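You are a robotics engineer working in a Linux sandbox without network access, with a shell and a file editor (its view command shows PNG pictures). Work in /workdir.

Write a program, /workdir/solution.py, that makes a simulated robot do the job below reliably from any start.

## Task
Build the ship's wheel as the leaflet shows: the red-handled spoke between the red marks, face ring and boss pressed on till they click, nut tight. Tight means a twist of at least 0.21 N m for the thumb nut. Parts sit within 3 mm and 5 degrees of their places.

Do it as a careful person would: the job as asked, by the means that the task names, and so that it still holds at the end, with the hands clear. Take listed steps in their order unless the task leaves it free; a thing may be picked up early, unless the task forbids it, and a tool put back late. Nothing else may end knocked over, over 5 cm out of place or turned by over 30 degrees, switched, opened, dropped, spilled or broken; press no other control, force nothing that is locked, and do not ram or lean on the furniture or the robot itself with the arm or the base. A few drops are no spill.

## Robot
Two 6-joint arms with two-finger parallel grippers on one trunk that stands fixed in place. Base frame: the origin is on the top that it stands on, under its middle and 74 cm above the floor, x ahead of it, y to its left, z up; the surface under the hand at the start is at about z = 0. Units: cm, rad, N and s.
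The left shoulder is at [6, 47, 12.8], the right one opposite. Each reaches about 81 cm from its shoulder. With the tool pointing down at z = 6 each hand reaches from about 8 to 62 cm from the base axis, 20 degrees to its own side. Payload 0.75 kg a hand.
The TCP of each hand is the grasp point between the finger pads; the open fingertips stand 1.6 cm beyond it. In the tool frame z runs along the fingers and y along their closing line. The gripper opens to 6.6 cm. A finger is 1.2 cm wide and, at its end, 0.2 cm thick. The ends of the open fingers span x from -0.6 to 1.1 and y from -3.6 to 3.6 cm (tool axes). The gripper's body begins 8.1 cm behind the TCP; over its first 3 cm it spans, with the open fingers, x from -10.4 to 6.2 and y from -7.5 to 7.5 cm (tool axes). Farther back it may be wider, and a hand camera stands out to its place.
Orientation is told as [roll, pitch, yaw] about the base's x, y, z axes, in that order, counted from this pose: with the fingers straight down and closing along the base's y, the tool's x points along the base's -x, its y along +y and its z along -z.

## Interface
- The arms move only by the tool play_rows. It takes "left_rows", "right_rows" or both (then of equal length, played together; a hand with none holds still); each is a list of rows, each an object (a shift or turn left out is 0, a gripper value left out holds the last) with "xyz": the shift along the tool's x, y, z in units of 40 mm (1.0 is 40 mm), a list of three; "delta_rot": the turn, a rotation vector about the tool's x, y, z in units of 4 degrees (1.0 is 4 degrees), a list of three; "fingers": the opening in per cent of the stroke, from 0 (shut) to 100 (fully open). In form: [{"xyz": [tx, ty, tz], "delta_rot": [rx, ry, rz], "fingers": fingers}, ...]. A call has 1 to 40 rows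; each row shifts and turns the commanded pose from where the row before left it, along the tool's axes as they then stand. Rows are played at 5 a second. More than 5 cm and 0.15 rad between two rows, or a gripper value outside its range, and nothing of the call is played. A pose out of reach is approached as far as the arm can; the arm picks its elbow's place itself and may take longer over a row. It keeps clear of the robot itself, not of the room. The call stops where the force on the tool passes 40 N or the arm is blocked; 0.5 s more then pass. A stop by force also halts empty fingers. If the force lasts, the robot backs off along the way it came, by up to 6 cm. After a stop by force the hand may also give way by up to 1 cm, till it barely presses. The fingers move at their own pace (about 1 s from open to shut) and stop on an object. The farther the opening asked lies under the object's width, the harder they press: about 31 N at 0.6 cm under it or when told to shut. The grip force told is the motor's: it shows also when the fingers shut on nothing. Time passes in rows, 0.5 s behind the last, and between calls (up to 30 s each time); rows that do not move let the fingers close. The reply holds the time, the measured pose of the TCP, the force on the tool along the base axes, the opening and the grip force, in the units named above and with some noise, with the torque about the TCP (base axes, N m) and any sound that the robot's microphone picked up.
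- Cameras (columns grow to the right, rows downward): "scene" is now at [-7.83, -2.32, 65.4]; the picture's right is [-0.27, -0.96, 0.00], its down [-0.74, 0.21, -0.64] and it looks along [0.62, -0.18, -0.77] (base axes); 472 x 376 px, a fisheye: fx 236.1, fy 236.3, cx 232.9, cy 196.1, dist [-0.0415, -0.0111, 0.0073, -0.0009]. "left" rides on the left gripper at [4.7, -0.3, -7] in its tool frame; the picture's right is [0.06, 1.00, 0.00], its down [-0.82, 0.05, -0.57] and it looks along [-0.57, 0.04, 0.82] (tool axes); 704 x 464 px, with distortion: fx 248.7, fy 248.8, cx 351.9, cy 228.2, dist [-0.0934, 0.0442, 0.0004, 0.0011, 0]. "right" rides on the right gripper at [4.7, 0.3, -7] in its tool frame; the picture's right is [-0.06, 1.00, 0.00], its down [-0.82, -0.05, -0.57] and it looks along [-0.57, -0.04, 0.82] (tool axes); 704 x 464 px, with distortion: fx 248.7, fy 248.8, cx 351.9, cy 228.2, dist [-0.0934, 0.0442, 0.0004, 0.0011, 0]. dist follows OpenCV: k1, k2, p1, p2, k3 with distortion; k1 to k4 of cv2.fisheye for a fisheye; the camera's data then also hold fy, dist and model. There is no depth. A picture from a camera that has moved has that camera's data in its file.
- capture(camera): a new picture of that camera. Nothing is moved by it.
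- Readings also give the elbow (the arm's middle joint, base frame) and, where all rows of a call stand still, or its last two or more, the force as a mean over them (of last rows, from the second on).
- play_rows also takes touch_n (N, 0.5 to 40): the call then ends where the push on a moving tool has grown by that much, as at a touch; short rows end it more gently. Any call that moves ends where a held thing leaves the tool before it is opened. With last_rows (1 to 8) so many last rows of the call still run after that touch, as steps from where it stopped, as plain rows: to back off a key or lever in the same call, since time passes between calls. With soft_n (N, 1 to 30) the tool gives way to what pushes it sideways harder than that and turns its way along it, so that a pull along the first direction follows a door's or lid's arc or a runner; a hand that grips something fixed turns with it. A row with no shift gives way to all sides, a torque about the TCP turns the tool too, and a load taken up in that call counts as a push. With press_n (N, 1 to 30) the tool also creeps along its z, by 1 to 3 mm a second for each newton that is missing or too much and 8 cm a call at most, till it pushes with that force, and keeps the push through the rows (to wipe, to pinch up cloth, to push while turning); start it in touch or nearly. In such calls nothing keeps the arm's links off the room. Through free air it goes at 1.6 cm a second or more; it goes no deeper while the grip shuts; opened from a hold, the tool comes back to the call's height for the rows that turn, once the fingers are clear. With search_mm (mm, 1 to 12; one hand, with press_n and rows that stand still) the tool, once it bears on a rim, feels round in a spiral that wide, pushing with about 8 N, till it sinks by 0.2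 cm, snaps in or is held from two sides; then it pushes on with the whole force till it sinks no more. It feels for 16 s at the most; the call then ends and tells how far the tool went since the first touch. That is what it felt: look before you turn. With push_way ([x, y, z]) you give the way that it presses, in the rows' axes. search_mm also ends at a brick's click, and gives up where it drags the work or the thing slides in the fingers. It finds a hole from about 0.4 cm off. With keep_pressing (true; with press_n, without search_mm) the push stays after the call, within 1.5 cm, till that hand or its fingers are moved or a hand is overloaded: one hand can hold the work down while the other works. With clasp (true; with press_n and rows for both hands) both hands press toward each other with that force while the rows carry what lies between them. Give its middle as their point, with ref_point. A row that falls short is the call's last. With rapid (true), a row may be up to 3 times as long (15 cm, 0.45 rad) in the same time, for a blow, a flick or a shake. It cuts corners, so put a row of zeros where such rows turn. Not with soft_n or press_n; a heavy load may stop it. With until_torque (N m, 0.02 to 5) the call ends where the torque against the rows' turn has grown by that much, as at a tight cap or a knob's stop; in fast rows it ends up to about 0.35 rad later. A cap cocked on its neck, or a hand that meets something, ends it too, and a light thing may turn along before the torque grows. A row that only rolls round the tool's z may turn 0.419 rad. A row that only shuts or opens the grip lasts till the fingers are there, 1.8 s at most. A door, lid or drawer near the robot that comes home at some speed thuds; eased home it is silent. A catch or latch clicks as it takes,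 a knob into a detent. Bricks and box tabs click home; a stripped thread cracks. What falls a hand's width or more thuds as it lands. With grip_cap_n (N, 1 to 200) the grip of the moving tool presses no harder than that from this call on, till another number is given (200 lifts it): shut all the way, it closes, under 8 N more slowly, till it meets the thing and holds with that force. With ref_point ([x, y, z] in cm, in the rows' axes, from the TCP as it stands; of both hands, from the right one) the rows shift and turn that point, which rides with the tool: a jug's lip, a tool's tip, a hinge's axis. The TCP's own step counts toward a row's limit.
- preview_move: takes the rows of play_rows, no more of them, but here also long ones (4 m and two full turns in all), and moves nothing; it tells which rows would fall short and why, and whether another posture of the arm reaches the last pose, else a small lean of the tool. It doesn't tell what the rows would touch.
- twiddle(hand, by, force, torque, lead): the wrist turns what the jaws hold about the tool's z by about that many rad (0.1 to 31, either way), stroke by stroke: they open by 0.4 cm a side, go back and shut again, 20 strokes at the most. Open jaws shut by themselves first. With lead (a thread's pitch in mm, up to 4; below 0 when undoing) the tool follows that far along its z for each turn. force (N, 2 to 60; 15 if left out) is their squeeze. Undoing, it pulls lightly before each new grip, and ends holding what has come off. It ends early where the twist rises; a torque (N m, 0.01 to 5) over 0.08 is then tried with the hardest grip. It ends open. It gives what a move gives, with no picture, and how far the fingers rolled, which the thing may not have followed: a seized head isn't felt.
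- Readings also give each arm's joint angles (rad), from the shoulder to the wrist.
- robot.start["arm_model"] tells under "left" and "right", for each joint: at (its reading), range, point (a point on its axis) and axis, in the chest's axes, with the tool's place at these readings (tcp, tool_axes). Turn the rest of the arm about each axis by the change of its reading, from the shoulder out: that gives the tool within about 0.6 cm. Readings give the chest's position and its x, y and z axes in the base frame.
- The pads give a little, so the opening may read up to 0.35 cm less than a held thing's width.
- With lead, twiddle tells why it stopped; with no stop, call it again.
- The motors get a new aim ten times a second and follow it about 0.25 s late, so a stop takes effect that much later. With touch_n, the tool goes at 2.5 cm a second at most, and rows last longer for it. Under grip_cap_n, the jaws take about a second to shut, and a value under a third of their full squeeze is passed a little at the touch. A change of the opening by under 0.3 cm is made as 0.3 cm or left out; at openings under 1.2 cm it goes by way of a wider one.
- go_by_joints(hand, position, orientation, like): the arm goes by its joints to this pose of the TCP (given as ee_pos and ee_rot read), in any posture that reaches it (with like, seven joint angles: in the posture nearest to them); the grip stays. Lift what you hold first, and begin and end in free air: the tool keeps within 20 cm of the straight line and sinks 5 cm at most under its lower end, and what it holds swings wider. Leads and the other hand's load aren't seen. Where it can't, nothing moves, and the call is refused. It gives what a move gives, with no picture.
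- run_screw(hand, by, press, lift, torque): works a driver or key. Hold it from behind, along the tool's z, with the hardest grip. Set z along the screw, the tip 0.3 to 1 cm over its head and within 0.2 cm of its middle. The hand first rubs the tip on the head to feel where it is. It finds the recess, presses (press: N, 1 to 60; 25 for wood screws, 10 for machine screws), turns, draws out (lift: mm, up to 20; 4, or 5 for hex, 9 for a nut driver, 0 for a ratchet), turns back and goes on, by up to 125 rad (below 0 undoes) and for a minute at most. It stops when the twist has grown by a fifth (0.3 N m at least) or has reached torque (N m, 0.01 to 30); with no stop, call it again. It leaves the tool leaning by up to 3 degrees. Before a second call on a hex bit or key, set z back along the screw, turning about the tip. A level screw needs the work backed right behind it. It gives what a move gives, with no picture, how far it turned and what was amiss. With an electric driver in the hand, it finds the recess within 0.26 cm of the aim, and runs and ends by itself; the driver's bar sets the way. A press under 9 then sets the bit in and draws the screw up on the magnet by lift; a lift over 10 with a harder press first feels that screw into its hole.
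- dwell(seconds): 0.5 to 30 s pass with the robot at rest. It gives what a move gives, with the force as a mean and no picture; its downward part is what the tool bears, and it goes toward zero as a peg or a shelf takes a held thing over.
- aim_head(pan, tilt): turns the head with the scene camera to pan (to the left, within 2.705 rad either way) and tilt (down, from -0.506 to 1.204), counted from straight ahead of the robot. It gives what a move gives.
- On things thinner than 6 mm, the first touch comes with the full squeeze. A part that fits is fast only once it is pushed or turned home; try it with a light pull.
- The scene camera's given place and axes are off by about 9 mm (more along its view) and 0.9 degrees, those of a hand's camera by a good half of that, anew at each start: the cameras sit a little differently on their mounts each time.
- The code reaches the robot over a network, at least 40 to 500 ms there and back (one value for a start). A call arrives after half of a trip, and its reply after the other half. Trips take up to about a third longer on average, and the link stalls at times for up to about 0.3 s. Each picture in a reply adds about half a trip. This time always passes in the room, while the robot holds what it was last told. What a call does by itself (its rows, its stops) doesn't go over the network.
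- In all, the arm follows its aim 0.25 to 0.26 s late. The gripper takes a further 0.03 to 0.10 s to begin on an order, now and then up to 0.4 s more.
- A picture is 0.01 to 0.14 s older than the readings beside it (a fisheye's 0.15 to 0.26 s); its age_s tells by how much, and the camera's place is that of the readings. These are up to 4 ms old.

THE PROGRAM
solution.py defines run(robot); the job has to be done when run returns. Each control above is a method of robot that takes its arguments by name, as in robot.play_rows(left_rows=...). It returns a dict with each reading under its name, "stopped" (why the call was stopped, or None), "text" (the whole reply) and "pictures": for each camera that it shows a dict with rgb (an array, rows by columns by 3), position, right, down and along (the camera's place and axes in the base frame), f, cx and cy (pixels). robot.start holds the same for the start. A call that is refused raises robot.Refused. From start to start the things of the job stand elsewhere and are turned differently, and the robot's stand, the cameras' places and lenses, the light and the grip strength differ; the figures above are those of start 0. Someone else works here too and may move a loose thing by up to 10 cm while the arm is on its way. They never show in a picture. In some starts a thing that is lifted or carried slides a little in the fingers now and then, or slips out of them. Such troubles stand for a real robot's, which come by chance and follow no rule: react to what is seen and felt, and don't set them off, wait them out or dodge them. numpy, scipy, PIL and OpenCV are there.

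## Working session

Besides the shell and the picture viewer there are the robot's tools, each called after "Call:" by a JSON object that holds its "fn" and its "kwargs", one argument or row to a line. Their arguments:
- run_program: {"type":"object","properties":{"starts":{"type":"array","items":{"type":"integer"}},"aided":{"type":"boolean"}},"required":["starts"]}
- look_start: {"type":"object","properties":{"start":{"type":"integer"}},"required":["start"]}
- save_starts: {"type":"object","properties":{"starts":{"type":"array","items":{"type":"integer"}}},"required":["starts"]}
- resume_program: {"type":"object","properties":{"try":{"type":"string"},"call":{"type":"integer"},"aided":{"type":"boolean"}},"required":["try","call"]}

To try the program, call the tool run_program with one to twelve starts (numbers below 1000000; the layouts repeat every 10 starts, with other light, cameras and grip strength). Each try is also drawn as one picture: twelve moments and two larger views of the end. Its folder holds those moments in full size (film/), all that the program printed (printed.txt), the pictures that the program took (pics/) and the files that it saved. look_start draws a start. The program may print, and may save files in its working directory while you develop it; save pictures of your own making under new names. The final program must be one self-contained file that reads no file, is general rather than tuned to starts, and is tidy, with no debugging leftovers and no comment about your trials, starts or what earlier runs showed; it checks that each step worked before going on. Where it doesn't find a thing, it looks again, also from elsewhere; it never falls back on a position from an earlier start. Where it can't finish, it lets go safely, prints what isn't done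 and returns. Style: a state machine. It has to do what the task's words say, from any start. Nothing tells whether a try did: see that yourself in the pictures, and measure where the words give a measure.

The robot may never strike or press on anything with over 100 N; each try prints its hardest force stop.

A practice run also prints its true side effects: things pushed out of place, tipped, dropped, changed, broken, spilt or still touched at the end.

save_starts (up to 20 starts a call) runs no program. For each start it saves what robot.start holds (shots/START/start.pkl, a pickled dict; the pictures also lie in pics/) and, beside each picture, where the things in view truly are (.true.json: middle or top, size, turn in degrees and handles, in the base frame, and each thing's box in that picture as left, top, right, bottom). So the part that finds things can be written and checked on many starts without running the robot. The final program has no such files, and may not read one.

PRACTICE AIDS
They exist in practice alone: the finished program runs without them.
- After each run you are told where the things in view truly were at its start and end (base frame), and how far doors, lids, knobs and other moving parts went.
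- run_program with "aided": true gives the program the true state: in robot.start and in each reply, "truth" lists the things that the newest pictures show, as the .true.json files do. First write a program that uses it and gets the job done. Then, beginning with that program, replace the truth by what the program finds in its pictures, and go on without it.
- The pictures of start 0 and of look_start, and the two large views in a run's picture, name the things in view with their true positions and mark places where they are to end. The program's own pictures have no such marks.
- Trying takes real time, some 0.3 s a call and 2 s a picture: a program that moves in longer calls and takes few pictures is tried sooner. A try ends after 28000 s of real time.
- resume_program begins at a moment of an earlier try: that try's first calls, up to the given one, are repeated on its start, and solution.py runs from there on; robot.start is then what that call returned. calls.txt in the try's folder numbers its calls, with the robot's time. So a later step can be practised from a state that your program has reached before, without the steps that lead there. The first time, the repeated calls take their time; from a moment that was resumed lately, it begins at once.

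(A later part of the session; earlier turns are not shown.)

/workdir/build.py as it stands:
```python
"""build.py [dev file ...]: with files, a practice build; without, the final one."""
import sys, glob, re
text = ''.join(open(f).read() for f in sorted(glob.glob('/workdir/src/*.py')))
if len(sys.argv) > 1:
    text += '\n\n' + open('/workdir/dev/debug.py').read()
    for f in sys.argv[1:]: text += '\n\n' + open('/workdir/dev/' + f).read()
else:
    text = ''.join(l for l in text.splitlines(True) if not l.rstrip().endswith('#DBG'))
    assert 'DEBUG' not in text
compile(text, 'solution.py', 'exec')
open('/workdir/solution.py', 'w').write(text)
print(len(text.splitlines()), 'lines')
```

```bash
cd /workdir; ls; wc -l src/*.py dev/*.py build.py; ls runs | tail -20
```

```text
build.py
dev
pics
runs
shots
solution.py
src
start0
tmp
   117 src/a_geometry.py
   194 src/b_view.py
   151 src/c_models.py
   210 src/d_parts.py
   313 src/e_arm.py
   632 src/f_job.py
    40 dev/base0.py
    46 dev/base1.py
    86 dev/core.py
    64 dev/debug.py
    26 dev/e1.py
    18 dev/e2.py
    32 dev/e3.py
    26 dev/e4.py
    64 dev/ffit.py
     4 dev/full.py
    19 dev/kerr.py
    20 dev/kerr2.py
    34 dev/kin.py
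    63 dev/lathe.py
    36 dev/lathe2.py
    45 dev/lathe3.py
    38 dev/lathe4.py
    26 dev/lib.py
    52 dev/models.py
    12 dev/mont.py
    16 dev/sag.py
    20 dev/show.py
     6 dev/sub.py
    37 dev/wba.py
   105 dev/wfit.py
    22 dev/x1.py
    89 dev/x2.py
    64 dev/x3.py
    24 dev/x4.py
     4 dev/x5.py
   112 dev/x6.py
    12 build.py
  2879 total
004_start0
005_start10
005_start8
006_start10
007_start10
008_start10
009_start10
010_start10
011_start1
011_start13
012_start1
012_start13
013_start1
013_start19
014_start22
014_start23
014_start24
014_start25
014_start26
014_start27
```

```bash
cd /workdir; cat src/a_geometry.py src/b_view.py
```

```text
"""Builds the ship's wheel: spokes, face ring, hub plate, thumb nut and boss.

The parts are found by fitting models of their edges to the pictures. The same fits calibrate each
arm and its camera. A state machine takes the leaflet's steps in order and checks each of them.
Lengths are in cm, angles in rad; a pose is a 4 x 4 matrix, in the base frame unless named otherwise.
"""
from copy import copy
from dataclasses import dataclass
from functools import cached_property

import cv2
import numpy as np
from numpy.linalg import inv, norm
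from scipy.optimize import least_squares
from scipy.spatial.transform import Rotation

PI = np.pi
UP = np.array([0.0, 0.0, 1.0])
DOWNWARD = np.diag([-1.0, 1.0, -1.0])


class Trouble(Exception):
    """A step did not go as planned."""


class WheelLost(Trouble):
    """The wheel is not where it was."""


# ---------------------------------------------------------------- geometry

def pose(position=(0, 0, 0), rotation=np.eye(3)):
    result = np.eye(4)
    result[:3, :3], result[:3, 3] = rotation, position
    return result


def turn(vector):
    return cv2.Rodrigues(np.array(vector, float))[0]


def turn_z(angle):
    return turn([0, 0, angle])


def turn_vector(rotation):
    return Rotation.from_matrix(rotation).as_rotvec()


def nudge(six):
    return pose(six[:3], turn(six[3:6]))


def shifted(frame, shift):
    return pose(shift) @ frame


def lifted(frame, height):
    return shifted(frame, max(0, height - frame[2, 3]) * UP)


def difference(goal, now):
    """Shift and turn, along the base axes, that lead from one pose to another."""
    return np.r_[goal[:3, 3] - now[:3, 3], turn_vector(goal[:3, :3] @ now[:3, :3].T)]


def offset(place, frame):
    """Shift and turn of a frame from a place, along the place's axes."""
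    away = inv(place) @ frame
    return np.r_[away[:3, 3], turn_vector(away[:3, :3])]


def carry(frame, points):
    return np.asarray(points) @ frame[:3, :3].T + frame[:3, 3]


def unit(vectors):
    return vectors / np.maximum(norm(vectors, axis=-1, keepdims=True), 1e-9)


def heading(angle):
    return np.array([np.cos(angle), np.sin(angle), 0.0])


def bearing(vector):
    return np.arctan2(vector[1], vector[0])


def wrap(angle, period=2 * PI):
    return (angle + period / 2) % period - period / 2


def turn_between(start, end):
    axis = np.cross(start, end)
    return turn(unit(axis) * np.arctan2(norm(axis), np.dot(start, end)))


def level(position, yaw=0.0):
    return pose(position, turn_z(yaw))


def levelled(frame):
    return level(frame[:3, 3], bearing(frame[:, 0]))


def tilt(frame):
    return np.arccos(np.clip(frame[2, 2], -1, 1))


def tool_axes(yaw, pitch=0.0):
    """Fingers down, the camera looking along yaw; a positive pitch makes it look more steeply down."""
    return turn_z(yaw) @ turn([0, pitch, 0]) @ DOWNWARD


def slopes(function, at, step=1e-4):
    value = function(at)
    return value, np.array([(function(at + step * e) - value) / step for e in np.eye(len(at))]).T


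# ---------------------------------------------------------------- pictures

class View:
    """A picture with its lens, its camera's pose and a mask of what is hidden in it."""

    def __init__(self, picture):
        self.image = cv2.GaussianBlur(picture["rgb"].astype(np.float32), (0, 0), 0.7)
        self.size = np.array(self.image.shape[1::-1])
        self.focus = np.array([picture["f"], picture.get("fy", picture["f"])])
        self.centre = np.array([picture["cx"], picture["cy"]])
        self.dist = np.array(picture.get("dist", np.zeros(5)), float)
        self.fisheye = picture.get("model") == "fisheye"
        axes = np.array([picture["right"], picture["down"], picture["along"]]).T
        self.pose = pose(picture["position"], Rotation.from_matrix(axes).as_matrix())
        self.hidden = np.zeros(self.image.shape[:2], np.uint8)
        self.tool = None

    @property
    def eye(self):
        return self.pose[:3, 3]

    @cached_property
    def edges(self):
        return edge_maps(self.image)

    def project(self, points):
        local = (points - self.eye) @ self.pose[:3, :3]
        flat = np.clip(local[..., :2] / np.maximum(local[..., 2:], 0.05), -8, 8)
        r2, k = (flat ** 2).sum(-1, keepdims=True), self.dist
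        if self.fisheye:
            radius = np.sqrt(r2) + 1e-9
            angle = np.arctan(radius)
            bent = flat * angle * np.polyval([k[3], k[2], k[1], k[0], 1], angle ** 2) / radius
        else:
            x, y = flat[..., :1], flat[..., 1:]
            bent = flat * (1 + r2 * (k[0] + r2 * (k[1] + r2 * k[4])))
            bent += np.concatenate([2 * k[2] * x * y + k[3] * (r2 + 2 * x * x),
                                    2 * k[3] * x * y + k[2] * (r2 + 2 * y * y)], -1)
        return bent * self.focus + self.centre

    def ray(self, pixel):
        """The direction in which a pixel looks."""
        flat = ((np.asarray(pixel, float) - self.centre) / self.focus).reshape(1, 1, 2)
        if self.fisheye:
            flat = cv2.fisheye.undistortPoints(flat, np.eye(3), self.dist)
        else:
            flat = cv2.undistortPointsIter(flat, np.eye(3), self.dist, None, None, (3, 30, 1e-8))
        return self.pose[:3, :3] @ unit(np.r_[flat.ravel(), 1])

    def sample(self, pixels, image=None):
        grid = np.clip(pixels, -9, 9999).reshape(len(pixels), -1, 2).astype(np.float32)
        values = cv2.remap(self.image if image is None else image, grid, None, cv2.INTER_LINEAR,
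                           borderMode=cv2.BORDER_REPLICATE)
        return values.reshape(pixels.shape[:-1] + values.shape[2:])

    def shows(self, pixels):
        inside = np.all((pixels > 2) & (pixels < self.size - 3), -1)
        return inside & (self.sample(pixels, self.hidden) == 0)

    def colours(self, points):
        """The colours at those of the points that are in sight."""
        pixels = self.project(np.reshape(points, (-1, 3)))
        return self.sample(pixels)[self.shows(pixels)]

    def hide(self, pixels, margin=3):
        corners = np.clip(pixels, -5000, 5000).round().astype(np.int32)
        cv2.fillPoly(self.hidden, [corners], 255)
        cv2.polylines(self.hidden, [corners], True, 255, 2 * margin + 1)

    def without(self, shape, frame):
        """The view with a turned shape masked, so that its edges are not taken for those of another."""
        masked, count = copy(self), 48 if shape.radius > 5 else 16
        masked.hidden = self.hidden.copy()
        circles = [self.project(carry(frame @ shape.lathe, circle(r, z, count))) for r, z in shape.section]
        for one, other in zip(circles[:-1], circles[1:]):
            for i in range(count):
                masked.hide(np.array([one[i - 1], one[i], other[i], other[i - 1]]), 2)
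        return masked

    def laid_onto(self, frame, half, cell):
        """The picture laid onto the x-y plane of a frame: colours, what is in sight, and the cells' places there."""
        steps = np.arange(-half, half + cell / 2, cell)
        places = np.stack([*np.meshgrid(steps, steps), np.zeros((len(steps),) * 2)], -1)
        pixels = self.project(carry(frame, places))
        return self.sample(pixels), self.shows(pixels), places

    def place_edges(self, frame, outline):
        """Pixels and normals of an outline (rows of point and tangent) that stands at frame."""
        pixels = self.project(carry(frame, outline[:, :3]))
        along = unit(self.project(carry(frame, outline[:, :3] + 0.01 * outline[:, 3:])) - pixels)
        return pixels, along[:, ::-1] * [1, -1]

    def find_edges(self, pixels, normals, reach, darker_ahead=False):
        """The likeliest edge on each normal: its pixel and its contrast."""
        steps = np.arange(-reach - 1.5, reach + 1.6, 0.5)
        line = pixels[:, None] + steps[:, None] * normals[:, None]
        beside = 1.2 * normals[:, None, ::-1] * [1, -1]
        colour = (self.sample(line - beside) + self.sample(line) + self.sample(line + beside)) / 3
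        change = (colour[:, 3:-1] - colour[:, 1:-3] + colour[:, 4:] - colour[:, :-4]) / 3
        steps = steps[2:-2]
        strength = np.sqrt((change ** 2).mean(-1) + 3 * change.var(-1))
        if darker_ahead:
            strength *= change.sum(-1) < 0
        contrast = strength / (colour[:, 2:-2].mean(-1) + 30)
        peaks = (strength[:, 1:-1] >= strength[:, 2:]) & (strength[:, 1:-1] > strength[:, :-2])
        score = peaks * np.sqrt(contrast[:, 1:-1]) * np.exp(-0.75 * (steps[1:-1] / reach) ** 2)
        each, best = np.arange(len(pixels)), score.argmax(1) + 1
        before, top, after = (strength[each, best + i] for i in (-1, 0, 1))
        shift = steps[best] + 0.5 * np.clip(0.5 * (before - after) / np.minimum(before - 2 * top + after, -1e-6),
                                            -0.5, 0.5)
        return pixels + shift[:, None] * normals, contrast[each, best] * (score.max(1) > 0)


class Fit:
    """A model's pose in a picture, the share of its outline found there, and the count of points in sight."""

    def __init__(self, frame, quality=0.0, count=0):
        self.pose, self.quality, self.count = frame, quality, count

    def good(self, quality=0.6, count=25):
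        return self.quality >= quality and self.count >= count

    def merit(self):
        return self.quality * np.sqrt(self.count)


def edge_weights(contrast, misses, reach):
    return np.minimum(contrast / 0.08, 1) * (contrast > 0.015) / (1 + (misses / (0.3 * reach)) ** 2) ** 2


def fit_outline(view, model, guess, spread, reaches=(7, 5, 3, 2, 2)):
    """Moves a model onto the picture's edges. spread is the doubt of the guess, along its own axes."""
    frame, firmness = guess, 1 / np.asarray(spread, float) ** 2
    for reach in reaches:
        outline = model.outline(carry(inv(frame), view.eye))
        pixels, normals = view.place_edges(frame, outline)
        seen = view.shows(pixels)
        if seen.sum() < 8:
            return Fit(guess)
        points, normals = outline[seen, :3], normals[seen]
        targets, contrast = view.find_edges(pixels[seen], normals, reach)
        for _ in range(3):
            misses, by_shift = slopes(
                lambda shift: ((view.project(carry(frame, points + shift)) - targets) * normals).sum(1), np.zeros(3))
            slope = np.c_[by_shift, np.cross(points, by_shift)]
            weights = edge_weights(contrast, misses, reach)
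            frame = frame @ nudge(-np.linalg.solve(slope.T @ (slope * weights[:, None]) + np.diag(firmness),
                                                   slope.T @ (weights * misses) + firmness * offset(guess, frame)))
    found = (np.abs(misses) < 0.9) & (contrast > 0.02)
    if DEBUG: DEBUG.fit(view, frame, points, found, type(model).__name__)  #DBG
    return Fit(frame, found.mean(), len(found))


def edge_maps(image):
    """For each of eight directions, how clearly an edge with that normal passes each pixel (about 0 to 1)."""
    level = np.log(cv2.GaussianBlur(image, (0, 0), 0.8) + 25)
    gx, gy = cv2.Sobel(level, -1, 1, 0) / 8, cv2.Sobel(level, -1, 0, 1) / 8
    xx, xy, yy = (4 * (a * b).mean(2) - 3 * a.mean(2) * b.mean(2) for a, b in ((gx, gx), (gx, gy), (gy, gy)))
    across = [np.minimum(np.sqrt(np.abs(c * c * xx + 2 * c * s * xy + s * s * yy)) / 0.06, 1).astype(np.float32)
              for c, s, _ in map(heading, np.arange(8) * PI / 8)]
    return np.array([cv2.GaussianBlur(across[i] - 0.7 * across[(i + 4) % 8], (0, 0), 1.3) for i in range(8)])


def direction_bins(normals):
    return np.round(bearing(normals.T) / PI * 8).astype(int) % 8


def search_outline(view, model, guesses, reach, keep=1):
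    """Slides each guess across the picture by up to reach pixels; gives those that meet the most edges."""
    maps = np.pad(view.edges * (view.hidden == 0), ((0, 0), (reach, reach), (reach, reach)))
    results = []
    for guess in guesses:
        outline = model.outline(carry(inv(guess), view.eye))
        pixels, normals = view.place_edges(guess, outline[::1 + len(outline) // 250])
        seen = np.all((pixels > 0) & (pixels < view.size - 1), -1)
        if seen.sum() < 8:
            continue
        score = sum(maps[b, y:y + 2 * reach + 1:2, x:x + 2 * reach + 1:2]
                    for b, (x, y) in zip(direction_bins(normals[seen]), pixels[seen].round().astype(int)))
        row, column = np.unravel_index(score.argmax(), score.shape)
        middle = pixels[seen].mean(0)
        start, end = view.ray(middle), view.ray(middle + [2 * column - reach, 2 * row - reach])
        swung = pose(view.eye, turn_between(start, end)) @ pose(-view.eye) @ guess
        results.append((score.max() / len(pixels), pose(swung[:3, 3], guess[:3, :3])))
    return [frame for _, frame in sorted(results, key=lambda result: -result[0])[:keep]]


def best_fit(view, model, guesses, spread, reach, keep=3):
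    """Searches about the guesses, then fits the most promising of them."""
    fits = [fit_outline(view, model, frame, spread, (4, 3, 2, 2))
            for frame in search_outline(view, model, guesses, reach, keep)]
    return max(fits, key=Fit.merit, default=Fit(guesses[0]))
```

```bash
cd /workdir; cat src/c_models.py src/d_parts.py
```

```text
# ---------------------------------------------------------------- shapes

def line_edge(start, end, count):
    start, end = np.array(start, float), np.array(end, float)
    shares = np.arange(1, count + 1)[:, None] / (count + 1)
    return np.c_[start + shares * (end - start), np.tile(unit(end - start), (count, 1))]


def arc_edge(radius, height, count, start=0.0, end=2 * PI, middle=(0, 0)):
    angles = start + (end - start) * (np.arange(count) + 0.5) / count
    cos, sin = np.cos(angles), np.sin(angles)
    return np.c_[middle[0] + radius * cos, middle[1] + radius * sin, np.full(count, height), -sin, cos, 0 * cos]


def circle(radius, height, count=24):
    return arc_edge(radius, height, count)[:, :3]


def moved(frame, outline):
    return np.c_[carry(frame, outline[:, :3]), outline[:, 3:] @ frame[:3, :3].T]


def unobstructed(outline, eye, filled, distances):
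    """The part of an outline from which the way to the eye is free."""
    ways = outline[:, None, :3] + distances[:, None] * unit(eye - outline[:, :3])[:, None]
    return outline[~filled(ways).any(1)]


class Turned:
    """A shape turned about the z of its lathe frame, given by its section (radius, height).

    Its outline is made of its creases (circles), the given further edges and, where it is smooth, its silhouette.
    """
    CELL = 0.02

    def __init__(self, section, creases, spacing, smooth=False, further=(), lathe=np.eye(4)):
        self.section, self.lathe = np.array(section, float), lathe
        self.radius, self.height = self.section.max(0)
        self.fixed = np.vstack([arc_edge(r, z, max(12, int(2 * PI * r / spacing))) for r, z in creases] + list(further))
        solid = np.zeros((int(self.height / self.CELL) + 9, int(self.radius / self.CELL) + 9), np.uint8)
        both_sides = np.vstack([self.section, self.section[::-1] * [-1, 1]]) if smooth else self.section
        cv2.fillPoly(solid, [(both_sides / self.CELL + [0, 4]).round().astype(np.int32)], 1)
        self.solid = cv2.erode(solid, np.ones((5, 5), np.uint8)).astype(bool)
        self.skin = np.zeros((0, 4))
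        for start, end in zip(self.section[:-1], self.section[1:]):
            if smooth and end[1] > start[1]:
                count = max(1, round(norm(end - start) / spacing))
                places = start + (np.arange(count)[:, None] + 0.5) / count * (end - start)
                normals = np.tile(unit(end - start)[::-1] * [1, -1], (count, 1))
                self.skin = np.vstack([self.skin, np.c_[places, normals]])

    def filled(self, points):
        points = carry(inv(self.lathe), points)
        rows = np.clip(points[..., 2] / self.CELL + 4.5, 0, len(self.solid) - 1)
        columns = np.minimum(np.hypot(points[..., 0], points[..., 1]) / self.CELL + 0.5, self.solid.shape[1] - 1)
        return self.solid[rows.astype(int), columns.astype(int)]

    def outline(self, eye):
        edges, spot = [self.fixed], carry(inv(self.lathe), eye)
        r, z, outward, upward = self.skin.T
        cosine = (r + upward / outward * (z - spot[2])) / max(norm(spot[:2]), 1e-6)
        for side in (1, -1):
            angles = bearing(spot) + side * np.arccos(np.clip(cosine, -1, 1))
            points = np.c_[r * np.cos(angles), r * np.sin(angles), z]
            normals = np.c_[outward * np.cos(angles), outward * np.sin(angles), upward]
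            edges.append(np.c_[points, unit(np.cross(normals, spot - points))][np.abs(cosine) < 1])
        return unobstructed(moved(self.lathe, np.vstack(edges)), eye, self.filled, np.geomspace(0.08, 3, 16))


class Dome(Turned):
    """A convex turned shape without creases: its outline is its silhouette."""

    def __init__(self, section):
        super().__init__(section, section[1:2], 0.2, smooth=True)
        self.cloud = np.vstack([circle(r, z, 48) for r, z in section])

    def outline(self, eye):
        towards = unit(self.cloud.mean(0) - eye)
        outward = circle(1, 0, 64) @ turn_between(-UP, towards).T
        rays = (self.cloud - eye) / ((self.cloud - eye) @ towards)[:, None]
        return np.c_[self.cloud[(rays @ outward.T).argmax(0)], np.cross(outward, towards)]


class WheelShape:
    """The wheel back and the parts (shape, place) that are on it; x runs along the slot between the red marks.

    The edges of the parts that centre themselves count as the wheel's. The spokes have play, so they only hide edges.
    """
    OUTER, INNER, HUB, POST, BASE, SLOT = 9.6, 7.43, 3.0, 1.2, 10.0, 0.65
    TOP, SLOT_FLOOR, FLOOR, STUD_TOP, PIN_TOP, PIN_CIRCLE = 3.25, 2.07, 1.13, 6.0, 4.1, 8.52
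    PITCH = PI / 4
    PIN = Turned([(0, 0), (0.285, 0), (0.285, 0.7), (0.2, 0.85), (0, 0.85)], [(0.285, 0)], 0.15, smooth=True)
    STUD = Turned([(0, 0), (0.4, 0), (0.4, 2.55), (0.3, 2.7), (0, 2.7)], [(0.4, 0), (0.3, 2.7)], 0.2, smooth=True)

    def __init__(self, parts=()):
        half = self.PITCH / 2
        edges = [arc_edge(self.INNER, self.FLOOR, 10, -half, half), arc_edge(self.HUB, self.FLOOR, 4, -half, half),
                 arc_edge(self.HUB, self.TOP, 3, half - 0.1, half + 0.1),
                 arc_edge(self.HUB, self.SLOT_FLOOR, 3, -0.15, 0.15),
                 arc_edge(self.POST, self.TOP + 0.07, 3, -half, half), arc_edge(self.BASE, -0.1, 5, -half, half)]
        for radius in (self.OUTER, self.INNER):
            gap = np.arcsin((self.SLOT + 0.15) / radius)
            edges += [arc_edge(radius, self.TOP, 12, gap, self.PITCH - gap),
                      arc_edge(radius, self.SLOT_FLOOR, 2, -0.04, 0.04)]
        for y in (self.SLOT, -self.SLOT):
            edges += [line_edge((self.INNER, y, self.TOP), (self.OUTER, y, self.TOP), 7),
                      line_edge((self.INNER, y, self.SLOT_FLOOR), (self.OUTER, y, self.SLOT_FLOOR), 4),
                      line_edge((1.6, y, self.TOP), (self.HUB - 0.1, y, self.TOP), 4)]
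        self.fixed = np.vstack([moved(level((0, 0, 0), k * self.PITCH), np.vstack(edges)) for k in range(8)])
        pins = [self.PIN_CIRCLE * heading(half + k * PI / 2) + self.TOP * UP for k in range(4)]
        self.pieces = [(self.PIN, pose(pin)) for pin in pins] + [(self.STUD, pose((0, 0, 3.3)))]
        self.pieces += [(shape, place) for shape, place in parts if shape is not SPOKE_SHAPE]
        self.spokes = [(shape, place) for shape, place in parts if shape is SPOKE_SHAPE]
        self.recent = (np.full(3, np.inf), None)

    def filled(self, points):
        radius = np.hypot(points[..., 0], points[..., 1])
        aside = np.abs(radius * np.sin(wrap(np.arctan2(points[..., 1], points[..., 0]), self.PITCH)))
        raised = (radius < self.HUB - 0.03) | ((radius > self.INNER + 0.03) & (radius < self.OUTER - 0.03))
        slotted = (aside < self.SLOT + 0.03) & (radius > self.POST - 0.03)
        floor = np.where(radius < self.BASE - 0.03, self.FLOOR, -1)
        result = points[..., 2] < np.where(raised, np.where(slotted, self.SLOT_FLOOR, self.TOP), floor)
        for shape, place in self.pieces + self.spokes:
            result |= shape.filled(carry(inv(place), points))
        return result

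    def outline(self, eye):
        if norm(eye - self.recent[0]) > 0.3:
            edges = [moved(place, shape.outline(carry(inv(place), eye))) for shape, place in self.pieces]
            distances = np.r_[0.1, 0.2, np.arange(0.35, 6, 0.3)]
            self.recent = (eye, unobstructed(np.vstack([self.fixed] + edges), eye, self.filled, distances))
        return self.recent[1]


EYELETS = [WheelShape.PIN_CIRCLE * heading(k * PI / 2) + 1.27 * UP for k in range(4)]
SPOKE_SHAPE = Turned(
    [(0, 0), (0.54, 0), (0.56, 1.95), (0.72, 2.23), (0.71, 2.46), (0.51, 2.79), (0.6, 3.34), (0.72, 4.03),
     (0.58, 4.86), (0.51, 5.35), (0.73, 5.68), (0.72, 5.81), (0.55, 6.09), (0.56, 8.75), (0.73, 8.75), (0.73, 9.11),
     (0.45, 9.55), (0.57, 10.34), (0.68, 11.31), (0.73, 12.06), (0.64, 12.8), (0.36, 13.26), (0, 13.26)],
    [(0.54, 0), (0.73, 8.75), (0.36, 13.26)], 0.15, smooth=True, lathe=pose((-4.03, 0, 0), turn([0, PI / 2, 0])))
RING_SHAPE = Turned(
    [(7.4, 0), (9.6, 0), (9.6, 0.9), (9.3, 1.2), (7.7, 1.2), (7.4, 0.9), (7.4, 0)],
    [(9.6, 0), (7.4, 0), (9.6, 0.9), (7.4, 0.9), (9.3, 1.2), (7.7, 1.2)], 0.6,
    further=[arc_edge(radius, eyelet[2], 10, middle=eyelet) for eyelet in EYELETS for radius in (0.335, 0.575)])
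PLATE_SHAPE = Turned([(0.445, 0), (2.8, 0), (2.8, 0.78), (2.6, 1), (0.445, 1), (0.445, 0)],
                     [(2.8, 0), (2.8, 0.78), (2.6, 1), (0.445, 1), (0.445, 0)], 0.15)
NUT_SHAPE = Turned([(0.4, 0), (1.48, 0), (1.48, 1), (0.4, 1), (0.4, 0)],
                   [(1.48, 0), (1.48, 1), (0.4, 1), (0.4, 0)], 0.12)
BOSS_SHAPE = Dome([(0, 0), (1.29, 0), (1.29, 0.91), (1.13, 1.25), (0.89, 1.5), (0.45, 1.65), (0, 1.7)])


# ---------------------------------------------------------------- finding the parts

def tints(colours):
    """The logarithms of red over green and of green over blue."""
    logs = np.log(colours + 12)
    return logs[..., 0] - logs[..., 1], logs[..., 1] - logs[..., 2]


def is_red(colours):
    red, yellow = tints(colours)
    return (red > 0.5) & (red - yellow > 0.45)


def is_wood(colours):
    return tints(colours)[0] > 0.2


def is_plain_wood(colours):
    return is_wood(colours) & ~is_red(colours)


def is_blue(colours):
    return tints(colours)[1] < -0.1


def is_brass(colours):
    return (tints(colours)[1] > 0.45) | (colours[..., 0] > 240)


def is_grey(colours):
    return np.hypot(*tints(colours)) < 0.25


class Part:
    """A kind of thing: its shape, and the colours that it shows at given points (probes).

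    It is looked for at the given heights, by the edges at the height of its face, on a grid of that cell.
    least is the share of its outline that has to be found.
    """
    DOUBT = (1, 1, 1, 0.05, 0.05, 0.001)
    LEANS = [pose()] + [pose(rotation=turn(0.25 * heading(k * PI / 3))) for k in range(6)]
    YAWS = (0,)

    def __init__(self, name, shape, probes, face, heights=(0.6, 4), cell=0.15, least=0.55):
        self.name, self.shape, self.probes = name, shape, probes
        self.face, self.heights, self.cell, self.least = face, heights, cell, least

    def looks_right(self, view, frame):
        """Whether the colours are right, as far as they are in sight."""
        seen = [(test, view.colours(carry(frame, points))) for points, test in self.probes]
        return all(len(colours) == 0 or test(colours).mean() > 0.45 for test, colours in seen)

    def confirms(self, view, fit):
        return fit.good(self.least) and -0.6 < fit.pose[2, 3] < 9 and self.looks_right(view, fit.pose)

    def fit(self, view, guesses, reach):
        return best_fit(view, self.shape, guesses, self.DOUBT, reach)

    def locate(self, view, guess, reach):
        """Fits the part about a guess whose distance and tilt are in doubt."""
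        def about(frames):
            return self.fit(view, [shifted(frame, stretch * (frame[:3, 3] - view.eye))
                                   for frame in frames for stretch in (0, -0.05, 0.05, -0.1, 0.1)], reach)

        fit = about([guess])
        if fit.good(0.75) or not fit.good(0.25) or not self.LEANS:
            return fit
        return max(fit, about([levelled(guess) @ lean for lean in self.LEANS]), key=Fit.merit)

    def sweep(self, view, middle, half, height, count):
        """The places on a level plane at which the picture looks most like this part."""
        plane = pose((middle[0], middle[1], height + self.face))
        colours, seen, places = view.laid_onto(plane, half, self.cell)
        border = int(10 / self.cell) + 2
        size = len(seen)
        maps = np.pad(edge_maps(colours) * seen, ((0, 0), (border, border), (border, border)))
        shades = [np.pad(cv2.GaussianBlur((test(colours) * seen).astype(np.float32), (0, 0), 1), border)
                  for _, test in self.probes]
        outline = self.shape.outline(np.array([0.5, 0, 500]))
        outline = outline[np.abs(outline[:, 2] - self.face) < 0.35]
        outline = outline[::1 + len(outline) // 70]

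        def mean_at(layers, points):
            cells = (points[:, :2] / self.cell).round().astype(int) + border
            return sum(layer[y:y + size, x:x + size] for layer, (x, y) in zip(layers, cells)) / len(cells)

        best, yaws = np.zeros((size, size), np.float32), np.zeros((size, size))
        for yaw in self.YAWS:
            turned = level((0, 0, 0), yaw)
            edges = moved(turned, outline)
            score = 2 * mean_at([maps[b] for b in direction_bins(np.cross(edges[:, 3:], UP))], edges)
            for shade, (points, _) in zip(shades, self.probes):
                score += mean_at([shade] * len(points), carry(turned, points)) / len(shades)
            yaws[score > best], best = yaw, np.maximum(best, score)
        found = []
        for _ in range(count):
            cell = np.unravel_index(best.argmax(), best.shape)
            found.append(level(carry(plane, places[cell]) - self.face * UP, yaws[cell]))
            best[norm(places - places[cell], axis=-1) < 1.2] = 0
        return found

    def find_all(self, view, middle, half):
        """Fits of the parts of this kind that lie about the middle."""
        fits = [self.locate(view, guess, 6) for height in self.heights
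                for guess in self.sweep(view, middle, half, height, 5) if self.looks_right(view, guess)]
        found = []
        for fit in sorted(fits, key=Fit.merit, reverse=True):
            if self.confirms(view, fit) and not any(self.overlap(fit.pose, other.pose) for other in found):
                found.append(fit)
        return found

    def overlap(self, one, other):
        return norm((one - other)[:2, 3]) < self.shape.radius


class Spoke(Part):
    DOUBT = (1, 1, 1, 0.001, 0.05, 0.1)
    LEANS = [level((shift, 0, 0), yaw) @ nudge((0, 0, 0, 0, slope, 0))
             for shift, yaw in ((0, 0), (5.2, PI)) for slope in (0, 0.2, -0.2, 0.4, -0.4)]
    YAWS = np.arange(0, 2 * PI, 0.07)

    def __init__(self, name, handle_colour):
        shank, handle = (line_edge((start, 0, 0.3), (end, 0, 0.3), 6)[:, :3] for start, end in ((-4, 4.6), (5, 9)))
        super().__init__(name, SPOKE_SHAPE, [(shank, is_plain_wood), (handle, handle_colour)], 0, (3, 1))

    def overlap(self, one, other):
        middle = carry(inv(one) @ other, (2.6, 0, 0))
        return abs(middle[0] - 2.6) < 8 and abs(middle[1]) < 0.9 and abs(one[:3, 0] @ other[:3, 0]) > 0.97


class Boss(Part):
    DOUBT = (1, 1, 1, 0.01, 0.01, 0.001)
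    LEANS = []


class Ring(Part):
    """The ring's edges lie close together, so its eyelets are found first."""
    DOUBT = (1, 1, 1, 0.1, 0.1, 0.2)

    def locate(self, view, guess, reach):
        return self.fit(view, [guess], reach)

    def fit(self, view, guesses, reach):
        guess, cell = guesses[0], 0.06
        plane = guess @ pose(EYELETS[0][2] * UP)
        colours, seen, places = view.laid_onto(plane, 11, cell)
        radius = np.hypot(*np.mgrid[-12:13, -12:13]) * cell
        pattern = -1.5 * (radius < 0.27) + ((radius > 0.33) & (radius < 0.53)) - 0.3 * (radius > 0.61)
        match = np.pad(cv2.matchTemplate(np.log(colours[..., 1] + 20), pattern.astype(np.float32),
                                         cv2.TM_CCOEFF_NORMED), 12) * seen
        peaks = (match > 0.5) & (match == cv2.dilate(match, np.ones((15, 15))))
        peaks &= np.abs(norm(places, axis=-1) - WheelShape.PIN_CIRCLE) < 1.3
        spots, strengths = places[peaks], match[peaks] ** 3
        if len(spots) < 2:
            return Fit(guess)
        angles = bearing(spots.T)
        agreement = (np.abs(wrap(angles - angles[:, None], PI / 2)) < 0.2) * strengths
        yaw = wrap(angles[agreement.sum(1).argmax()], PI / 2)
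        guess = guess @ level((0, 0, 0), yaw)
        near = [(np.abs(wrap(angles - yaw - k * PI / 2)) < 0.2) * strengths for k in range(4)]
        eyelets = [eyelet for eyelet, weights in zip(EYELETS, near) if weights.any()]
        pixels = view.project(carry(plane, [spots[weights.argmax()] for weights in near if weights.any()]))
        if len(eyelets) < 2:
            return Fit(guess)
        change = least_squares(lambda six: np.r_[2 * (view.project(carry(guess @ nudge(six), eyelets)) - pixels).ravel(),
                                                 six / self.DOUBT], np.zeros(6), loss="soft_l1").x
        return fit_outline(view, self.shape, guess @ nudge(change), self.DOUBT, (2, 2, 2))


SPOKE = Spoke("spoke", is_plain_wood)
RED_SPOKE = Spoke("red-handled spoke", is_red)
RING = Ring("face ring", RING_SHAPE, [(circle(8.5, 1.2), is_wood)], 1.1, (1.2, 3.6), cell=0.25)
PLATE = Part("hub plate", PLATE_SHAPE, [(circle(1.6, 1, 12), is_brass)], 0.95)
NUT = Part("thumb nut", NUT_SHAPE, [(circle(0.95, 1, 12), is_grey)], 1, cell=0.1)
BOSS = Boss("boss", BOSS_SHAPE, [(circle(0.7, 1.55, 12), is_red)], 0.9, cell=0.12, least=0.75)


class Wheel(Part):
    """The wheel back, with what has been put on it."""
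    MARKS = np.array([(x, y, 3.25) for x in (7.8, 8.5, 9.1) for y in (-1.7, -1.1, 1.1, 1.7)]
                     + [(x, 0, 3.0) for x in (11, 12, 13)])

    def __init__(self, parts=()):
        super().__init__("wheel back", WheelShape(parts), [(circle(8.5, 3.25), is_wood), (circle(5.2, 2.3), is_blue)],
                         3.25, cell=0.3)

    def follow(self, view, guess):
        """Fits the wheel near where it was."""
        spread = (1, 1, 1, 0.05, 0.05, 0.05)
        fit = fit_outline(view, self.shape, guess, spread)
        if fit.good(0.7):
            return fit
        return max(fit, best_fit(view, self.shape, [guess], spread, 20), key=lambda one: one.quality)

    def find(self, view, middle, yaw=None):
        """Fits the wheel wherever it lies about the middle; the red marks or the red handle tell its turn."""
        middle = self.sweep(view, middle, 16, 0, 1)[0][:3, 3]
        guesses = [level(middle + height * UP, yaw) for yaw in np.arange(9) * PI / 36 for height in (-1.2, 0, 1.2)]
        fits = [fit_outline(view, self.shape, guess, (2, 2, 2, 0.1, 0.1, 0.1), (10, 8, 6, 4, 3, 2))
                for guess in search_outline(view, self.shape, guesses, 12, 4)]
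        frame = max(fits, key=lambda one: one.quality, default=Fit(guesses[0])).pose
        turns = [frame @ level((0, 0, 0), k * PI / 4) for k in range(8)]
        red = [is_red(view.colours(carry(one, self.MARKS))).sum() for one in turns]
        if max(red) >= 2:
            return self.follow(view, turns[np.argmax(red)])
        if yaw is not None:
            return self.follow(view, min(turns, key=lambda one: abs(wrap(bearing(one[:, 0]) - yaw))))
        return Fit(frame)
```

```bash
cd /workdir; cat src/e_arm.py
```

```text
# ---------------------------------------------------------------- the arms

STILL = [{}] * 3


class Chain:
    """The kinematics of one arm."""
    LIVE = [0, 1, 3, 4, 5, 6]

    def __init__(self, model, chest):
        self.at, self.limits = np.array(model["at"])[self.LIVE], np.array(model["range"])[self.LIVE]
        self.points = np.array(model["point"])[self.LIVE] + chest
        self.axes = unit(np.array(model["axis"])[self.LIVE])
        self.home = pose(model["tcp"] + chest, Rotation.from_matrix(np.array(model["tool_axes"]).T).as_matrix())

    def unfold(self, joints):
        """The tool's pose, and a point and the axis of each joint."""
        frame, points, axes = np.eye(4), [], []
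        for axis, point, change in zip(self.axes, self.points, joints - self.at):
            points.append(carry(frame, point))
            axes.append(frame[:3, :3] @ axis)
            rotation = turn(axis * change)
            frame = frame @ pose(point - rotation @ point, rotation)
        return frame @ self.home, np.array(points), np.array(axes)

    def forward(self, joints):
        return self.unfold(joints)[0]

    def jacobian(self, joints):
        tool, points, axes = self.unfold(joints)
        return np.c_[np.cross(axes, tool[:3, 3] - points), axes].T

    def inverse(self, goal, seed):
        """The joint angles next to seed that give a pose; None where it is out of reach."""
        joints = np.array(seed, float)
        for _ in range(40):
            step = np.linalg.lstsq(self.jacobian(joints), difference(goal, self.forward(joints)), rcond=None)[0]
            joints += step * min(1, 0.4 / (np.abs(step).max() + 1e-9))
            if np.abs(step).max() < 1e-4:
                return joints
        return None


def finger_outline(opening):
    """The fingers' edges in the tool's frame, each running so that the finger lies on the side of its normal."""
    edges = []
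    for side in (1, -1):
        y = opening / 2
        for start, end, count in (((0.811, y, 1.6), (-0.169, y, 1.6), 6), ((-0.169, y, 1.6), (-2.57, y + 0.666, -5), 24),
                                  ((1.433, y + 1.551, -1.5), (0.811, y + 0.197, 1.6), 20)):
            ends = np.array([start, end]) * [1, side, 1]
            edges.append(line_edge(*ends[::side], count))
    return np.vstack(edges)


class Arm:
    """One arm with its camera. Its goals and views are in true poses, as far as its calibration goes."""
    STROKE = 6.6
    STIFFNESS = np.array([390.0, 280.0, 400.0, 120.0, 160.0, 40.0])
    BODY = np.array([(-10.4, 0, -9), (6.2, 0, -8)] + [(x, y, -9) for x in (-3, 3) for y in (-7.5, 0, 7.5)])

    def __init__(self, robot, side):
        self.robot, self.side = robot, side
        self.sign = 1 if side == "left" else -1
        self.chain = Chain(robot.start["arm_model"][side], np.array(robot.start["chest position"]))
        sin, cos = np.sin(0.6127), np.cos(0.6127)
        self.given_mount = (pose(rotation=turn_z(-0.0602 * self.sign))
                            @ pose((4.75, 0, -7.027), [[0, -cos, -sin], [1, 0, 0], [0, -sin, cos]]))
        self.mount = self.finger_mount = self.given_mount
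        self.offsets = np.zeros(6)
        self.learnt, self.lesson, self.heard = np.zeros((2, 6)), None, ""
        self.take(robot.start)
        self.upright = self.joints.copy()
        self.rebase()

    @property
    def shoulder(self):
        return self.chain.points[1]

    @property
    def tool(self):
        return self.chain.forward(self.joints + self.offsets)

    def take(self, reply):
        self.reply = reply
        read = pose(reply[self.side + "_ee_pos"],
                    Rotation.from_euler("xyz", reply[self.side + "_ee_rot"]).as_matrix() @ DOWNWARD)
        angles = np.array(reply[self.side + "_joint angles"])[Chain.LIVE]
        solved = self.chain.inverse(read, angles)
        self.joints = solved if solved is not None and np.abs(solved - angles).max() < 0.01 else angles
        self.opening = reply[self.side + "_opening"]
        self.heard += str(reply.get("heard") or "")

    # Seeing

    def look(self):
        reply = self.robot.capture(camera=self.side)
        self.heard += str(reply.get("heard") or "")
        view = View(reply["pictures"][self.side])
        solved = self.chain.inverse(view.pose @ inv(self.given_mount), self.joints)
        self.joints = self.joints if solved is None else solved
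        view.joints, view.tool = self.joints, self.tool
        view.pose = view.tool @ self.mount
        for side in (1, -1):
            y = self.opening / 2
            corners = [(-2.57, y + 0.67, -5), (-0.17, y, 1.6), (0.81, y, 1.6), (0.81, y + 0.2, 1.6), (1.57, y + 1.86, -2.2),
                       (1.57, y + 5, -2.2), (1.57, y + 9, -2.2), (-2.57, y + 9, -5), (-2.57, y + 4, -5)]
            view.hide(view.project(carry(view.tool, np.array(corners) * [1, side, 1])))
        if DEBUG: DEBUG.view(self, view)  #DBG
        return view

    def calibrate_mount(self, views, openings):
        """Finds where the camera sits on the hand from the fingers' outline; gives the share of it that was found."""
        def placed(view, opening, change):
            view.pose = pose(self.given_mount[:3, 3] + change[:3], turn(change[3:]) @ self.given_mount[:3, :3])
            return view.place_edges(np.eye(4), finger_outline(opening))

        def contrast(change):
            pixels, normals = placed(views[0], openings[0], change)
            return (views[0].sample(pixels - 3 * normals, shade) - views[0].sample(pixels + 3 * normals, shade)).mean()

        def misses(change):
            return np.concatenate([((placed(view, opening, change)[0] - targets) * normals).sum(1) * weights
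                                   for view, opening, targets, normals, weights in matches])

        shade = cv2.GaussianBlur(np.clip(views[0].image.max(2), 50, 120), (0, 0), 2)
        steps = np.arange(-1.5, 1.51, 0.15)
        change = max((np.array([x, y, z, 0, 0, 0]) for x in steps for y in steps[3:-3] for z in steps[::2]), key=contrast)
        for reach in (6, 4, 3, 2):
            matches = []
            for view, opening in zip(views, openings):
                pixels, normals = placed(view, opening, change)
                targets, strength = view.find_edges(pixels, normals, reach, darker_ahead=True)
                matches.append((view, opening, targets, normals, np.sqrt(np.minimum(strength / 0.15, 1))))
            change = least_squares(lambda six: np.r_[misses(six), 0.3 * six / [0.5, 0.5, 0.5, 0.006, 0.006, 0.006]],
                                   change, loss="cauchy", f_scale=0.3 * reach).x
        share = np.mean(np.abs(misses(change)) < 0.7)
        self.mount = self.finger_mount = views[0].pose
        return share

    def calibrate_joints(self, sightings):
        """Fits the joints' offsets to sightings (joint angles, pose in the camera) of the resting wheel.

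        Gives the largest miss that is left, in cm.
        """
        top = pose(WheelShape.TOP * UP)

        def misses(values):
            wheel = level((values[12], values[13], 0), values[14]) @ top
            mount = self.finger_mount @ nudge(values[6:12])
            return np.array([difference(self.chain.forward(joints + values[:6]) @ mount @ seen @ top, wheel)
                             for joints, seen in sightings])

        first = self.chain.forward(sightings[0][0] + self.offsets) @ self.mount @ sightings[0][1]
        doubt = [0.015, 0.015, 0.015, 0.05, 0.05, 0.05, 0.05, 0.05, 0.1, 0.003, 0.003, 0.003]
        values = least_squares(lambda values: np.r_[(misses(values) / np.repeat([0.07, 0.004], 3)).ravel(),
                                                    values[:12] / doubt],
                               np.r_[self.offsets, np.zeros(6), first[:2, 3], bearing(first[:, 0])], loss="soft_l1").x
        worst = norm(misses(values)[:, :3], axis=1).max()
        if DEBUG: DEBUG.log("calibration", self.side, np.degrees(values[:6]), values[6:], misses(values).std(0))  #DBG
        self.offsets, self.mount = values[:6], self.finger_mount @ nudge(values[6:12])
        return worst

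    # Moving

    def solve(self, goal):
        """The joint readings for a true pose of the tool; None where the arm can't hold it well."""
        joints = self.chain.inverse(goal, self.upright)
        if joints is None:
            return None
        joints = wrap(joints - self.offsets)
        inside = np.all((joints > self.chain.limits[:, 0] + 0.1) & (joints < self.chain.limits[:, 1] - 0.1))
        return joints if inside and joints[2] > 0.55 and joints[4] > 0.15 else None

    def lead(self, joints, ways):
        """How far each motor's aim must lead its joint, against load and friction, to move it that way or hold it."""
        tool, points, _ = self.chain.unfold(joints)
        reach, forearm = norm((tool[:3, 3] - points[1])[:2]), norm((tool[:3, 3] - points[2])[:2])
        middle = np.array([0, -0.47 * reach, -0.25 * forearm, 0, 1, 0]) / 1000
        half = np.array([3, 0.41 * reach, 0.25 * forearm, 3, 2, 2.5]) / 1000
        return middle + ways * half + (self.learnt[0] * (1 - ways) + self.learnt[1] * (1 + ways)) / 2

    def learn(self):
        """Corrects the leads by what the last free move fell short."""
        if self.lesson is not None:
            goal, ways = self.lesson
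            short = np.clip(goal - self.joints, -0.01, 0.01)
            self.learnt += 0.8 * short * np.array([ways < 0, ways > 0])
            if DEBUG: DEBUG.lesson(self, goal, ways)  #DBG
        self.lesson = None

    def rows_to(self, aims, least=1):
        """Rows that lead the motors' aim through the given joint angles, at least so many for each."""
        rows = []
        for aim in map(self.chain.forward, aims):
            step = inv(self.aim) @ aim
            spin = turn_vector(step[:3, :3])
            count = max(least, int(max(norm(step[:3, 3]) / 4.8, norm(spin) / 0.145)) + 1)
            rows += [{"xyz": (turn(-spin * i / count) @ step[:3, 3] / count / 4).tolist(),
                      "delta_rot": (np.degrees(spin) / count / 4).tolist()} for i in range(count)]
            self.aim = aim
        return rows

    def rows_to_push(self, force, count):
        """Rows that bring the tool's push on what it rests on to that many newtons, straight down."""
        give = self.chain.jacobian(self.joints)[:3].T @ (-force * UP) / 100 / self.STIFFNESS
        self.lesson = None
        return self.rows_to([self.joints + self.lead(self.joints, np.clip(give / 0.01, -1, 1)) + give], count)

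    def rows_to_roll(self, angle, step):
        """Rows that only roll the wrist, by about that step each."""
        count = int(abs(angle) / step) + 1
        self.aim, self.lesson = self.aim @ pose(rotation=turn_z(angle)), None
        return [{"delta_rot": [0, 0, np.degrees(angle) / count / 4]}] * count

    def rebase(self):
        """After a stop or a move that the robot led, its aim is only roughly known."""
        self.aim = self.chain.forward(self.joints + self.lead(self.joints, np.zeros(6)))
        self.lesson, self.aim_known = None, False

    def restore_aim(self):
        """Sets the aim anew, in free air."""
        if not self.aim_known:
            try:
                self.take(self.robot.go_by_joints(
                    hand=self.side, position=self.aim[:3, 3].tolist(), like=self.reply[self.side + "_joint angles"],
                    orientation=Rotation.from_matrix(self.aim[:3, :3] @ DOWNWARD).as_euler("xyz").tolist()))
                self.lesson, self.aim_known = None, True
            except self.robot.Refused:
                pass

    def path_to(self, goals, step):
        """Joint readings along straight lines through the goals."""
        path = [self.joints]
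        for goal in goals:
            first, last = path[-1], self.solve(goal)
            if last is None:
                raise Trouble(f"the {self.side} hand can't reach {goal[:3, 3].round()}")
            start = self.chain.forward(first + self.offsets)[:3, 3]
            count = int(max(norm(goal[:3, 3] - start) / step, np.abs(last - first).max() / 0.12)) + 1
            for share in np.arange(1, count + 1) / count:
                between = first + share * (last - first) + self.offsets
                frame = pose(start + share * (goal[:3, 3] - start), self.chain.forward(between)[:3, :3])
                solved = self.chain.inverse(frame, between)
                path.append((between if solved is None else solved) - self.offsets)
        return path

    def move(self, *goals, step=2.5, free=True):
        """Moves through the goals; step is the way for one row. A free move expects no contact."""
        self.learn()
        path = self.path_to(goals, step)
        ways, at, aims = np.zeros(6), path[0], []
        for joints in path[1:]:
            moving = np.abs(joints - at) > 0.0004
            ways, at = np.where(moving, np.sign(joints - at), ways), np.where(moving, joints, at)
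            if not aims:
                aims.append(path[0] + self.lead(path[0], ways))
            aims.append(joints + self.lead(joints, ways))
        aims += [aims[-1]] * 2
        if free:
            aims.append(path[-1] + self.lead(path[-1], np.zeros(6)))
        play({self: self.rows_to(aims)})
        self.lesson = (path[-1], ways) if free else None

    def set_opening(self, opening):
        play({self: [{"fingers": 100 * opening / self.STROKE}] * 2})

    def push(self, force):
        play({self: self.rows_to_push(force, 4) + STILL})

    def ease(self):
        """Takes the push and the twist off what the tool touches."""
        play({self: self.rows_to_push(0, 2)})

    def rise(self, height):
        """Goes straight up to that height, or as far as the arm reaches."""
        now = self.tool
        for reached in np.arange(height, now[2, 3] + 1, -1.5):
            if self.solve(lifted(now, reached)) is not None:
                self.move(lifted(now, reached), step=1.2)
                return

    def travel(self, goal, height=11.0):
        """Goes to a pose by way of the given height."""
        self.rise(height)
        self.restore_aim()
        over = lifted(goal, height)
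        self.move(*([over] if self.solve(over) is not None else []), goal)

    def settle(self, goal, tolerance=0.12):
        """Corrects what a move fell short, going by the readings."""
        for _ in range(3):
            if norm(difference(goal, self.tool)[:3]) > tolerance:
                self.move(goal)


def play(rows, **options):
    """Plays rows, given by arm. Tells whether the torque that was asked for ended them; any other stop is trouble."""
    for first in range(0, max(map(len, rows.values())), 40):
        reply = next(iter(rows)).robot.play_rows(
            **{arm.side + "_rows": rows[arm][first:first + 40] for arm in rows}, **options)
        stopped = reply["stopped"] or next((key for key in reply if "out of reach" in key), None)
        for arm in rows:
            arm.take(reply)
            if stopped:
                arm.rebase()
        if stopped and "until_torque" in options and "torque" in stopped:
            return True
        if stopped:
            raise Trouble(f"a move was stopped: {stopped}")
    return False
```

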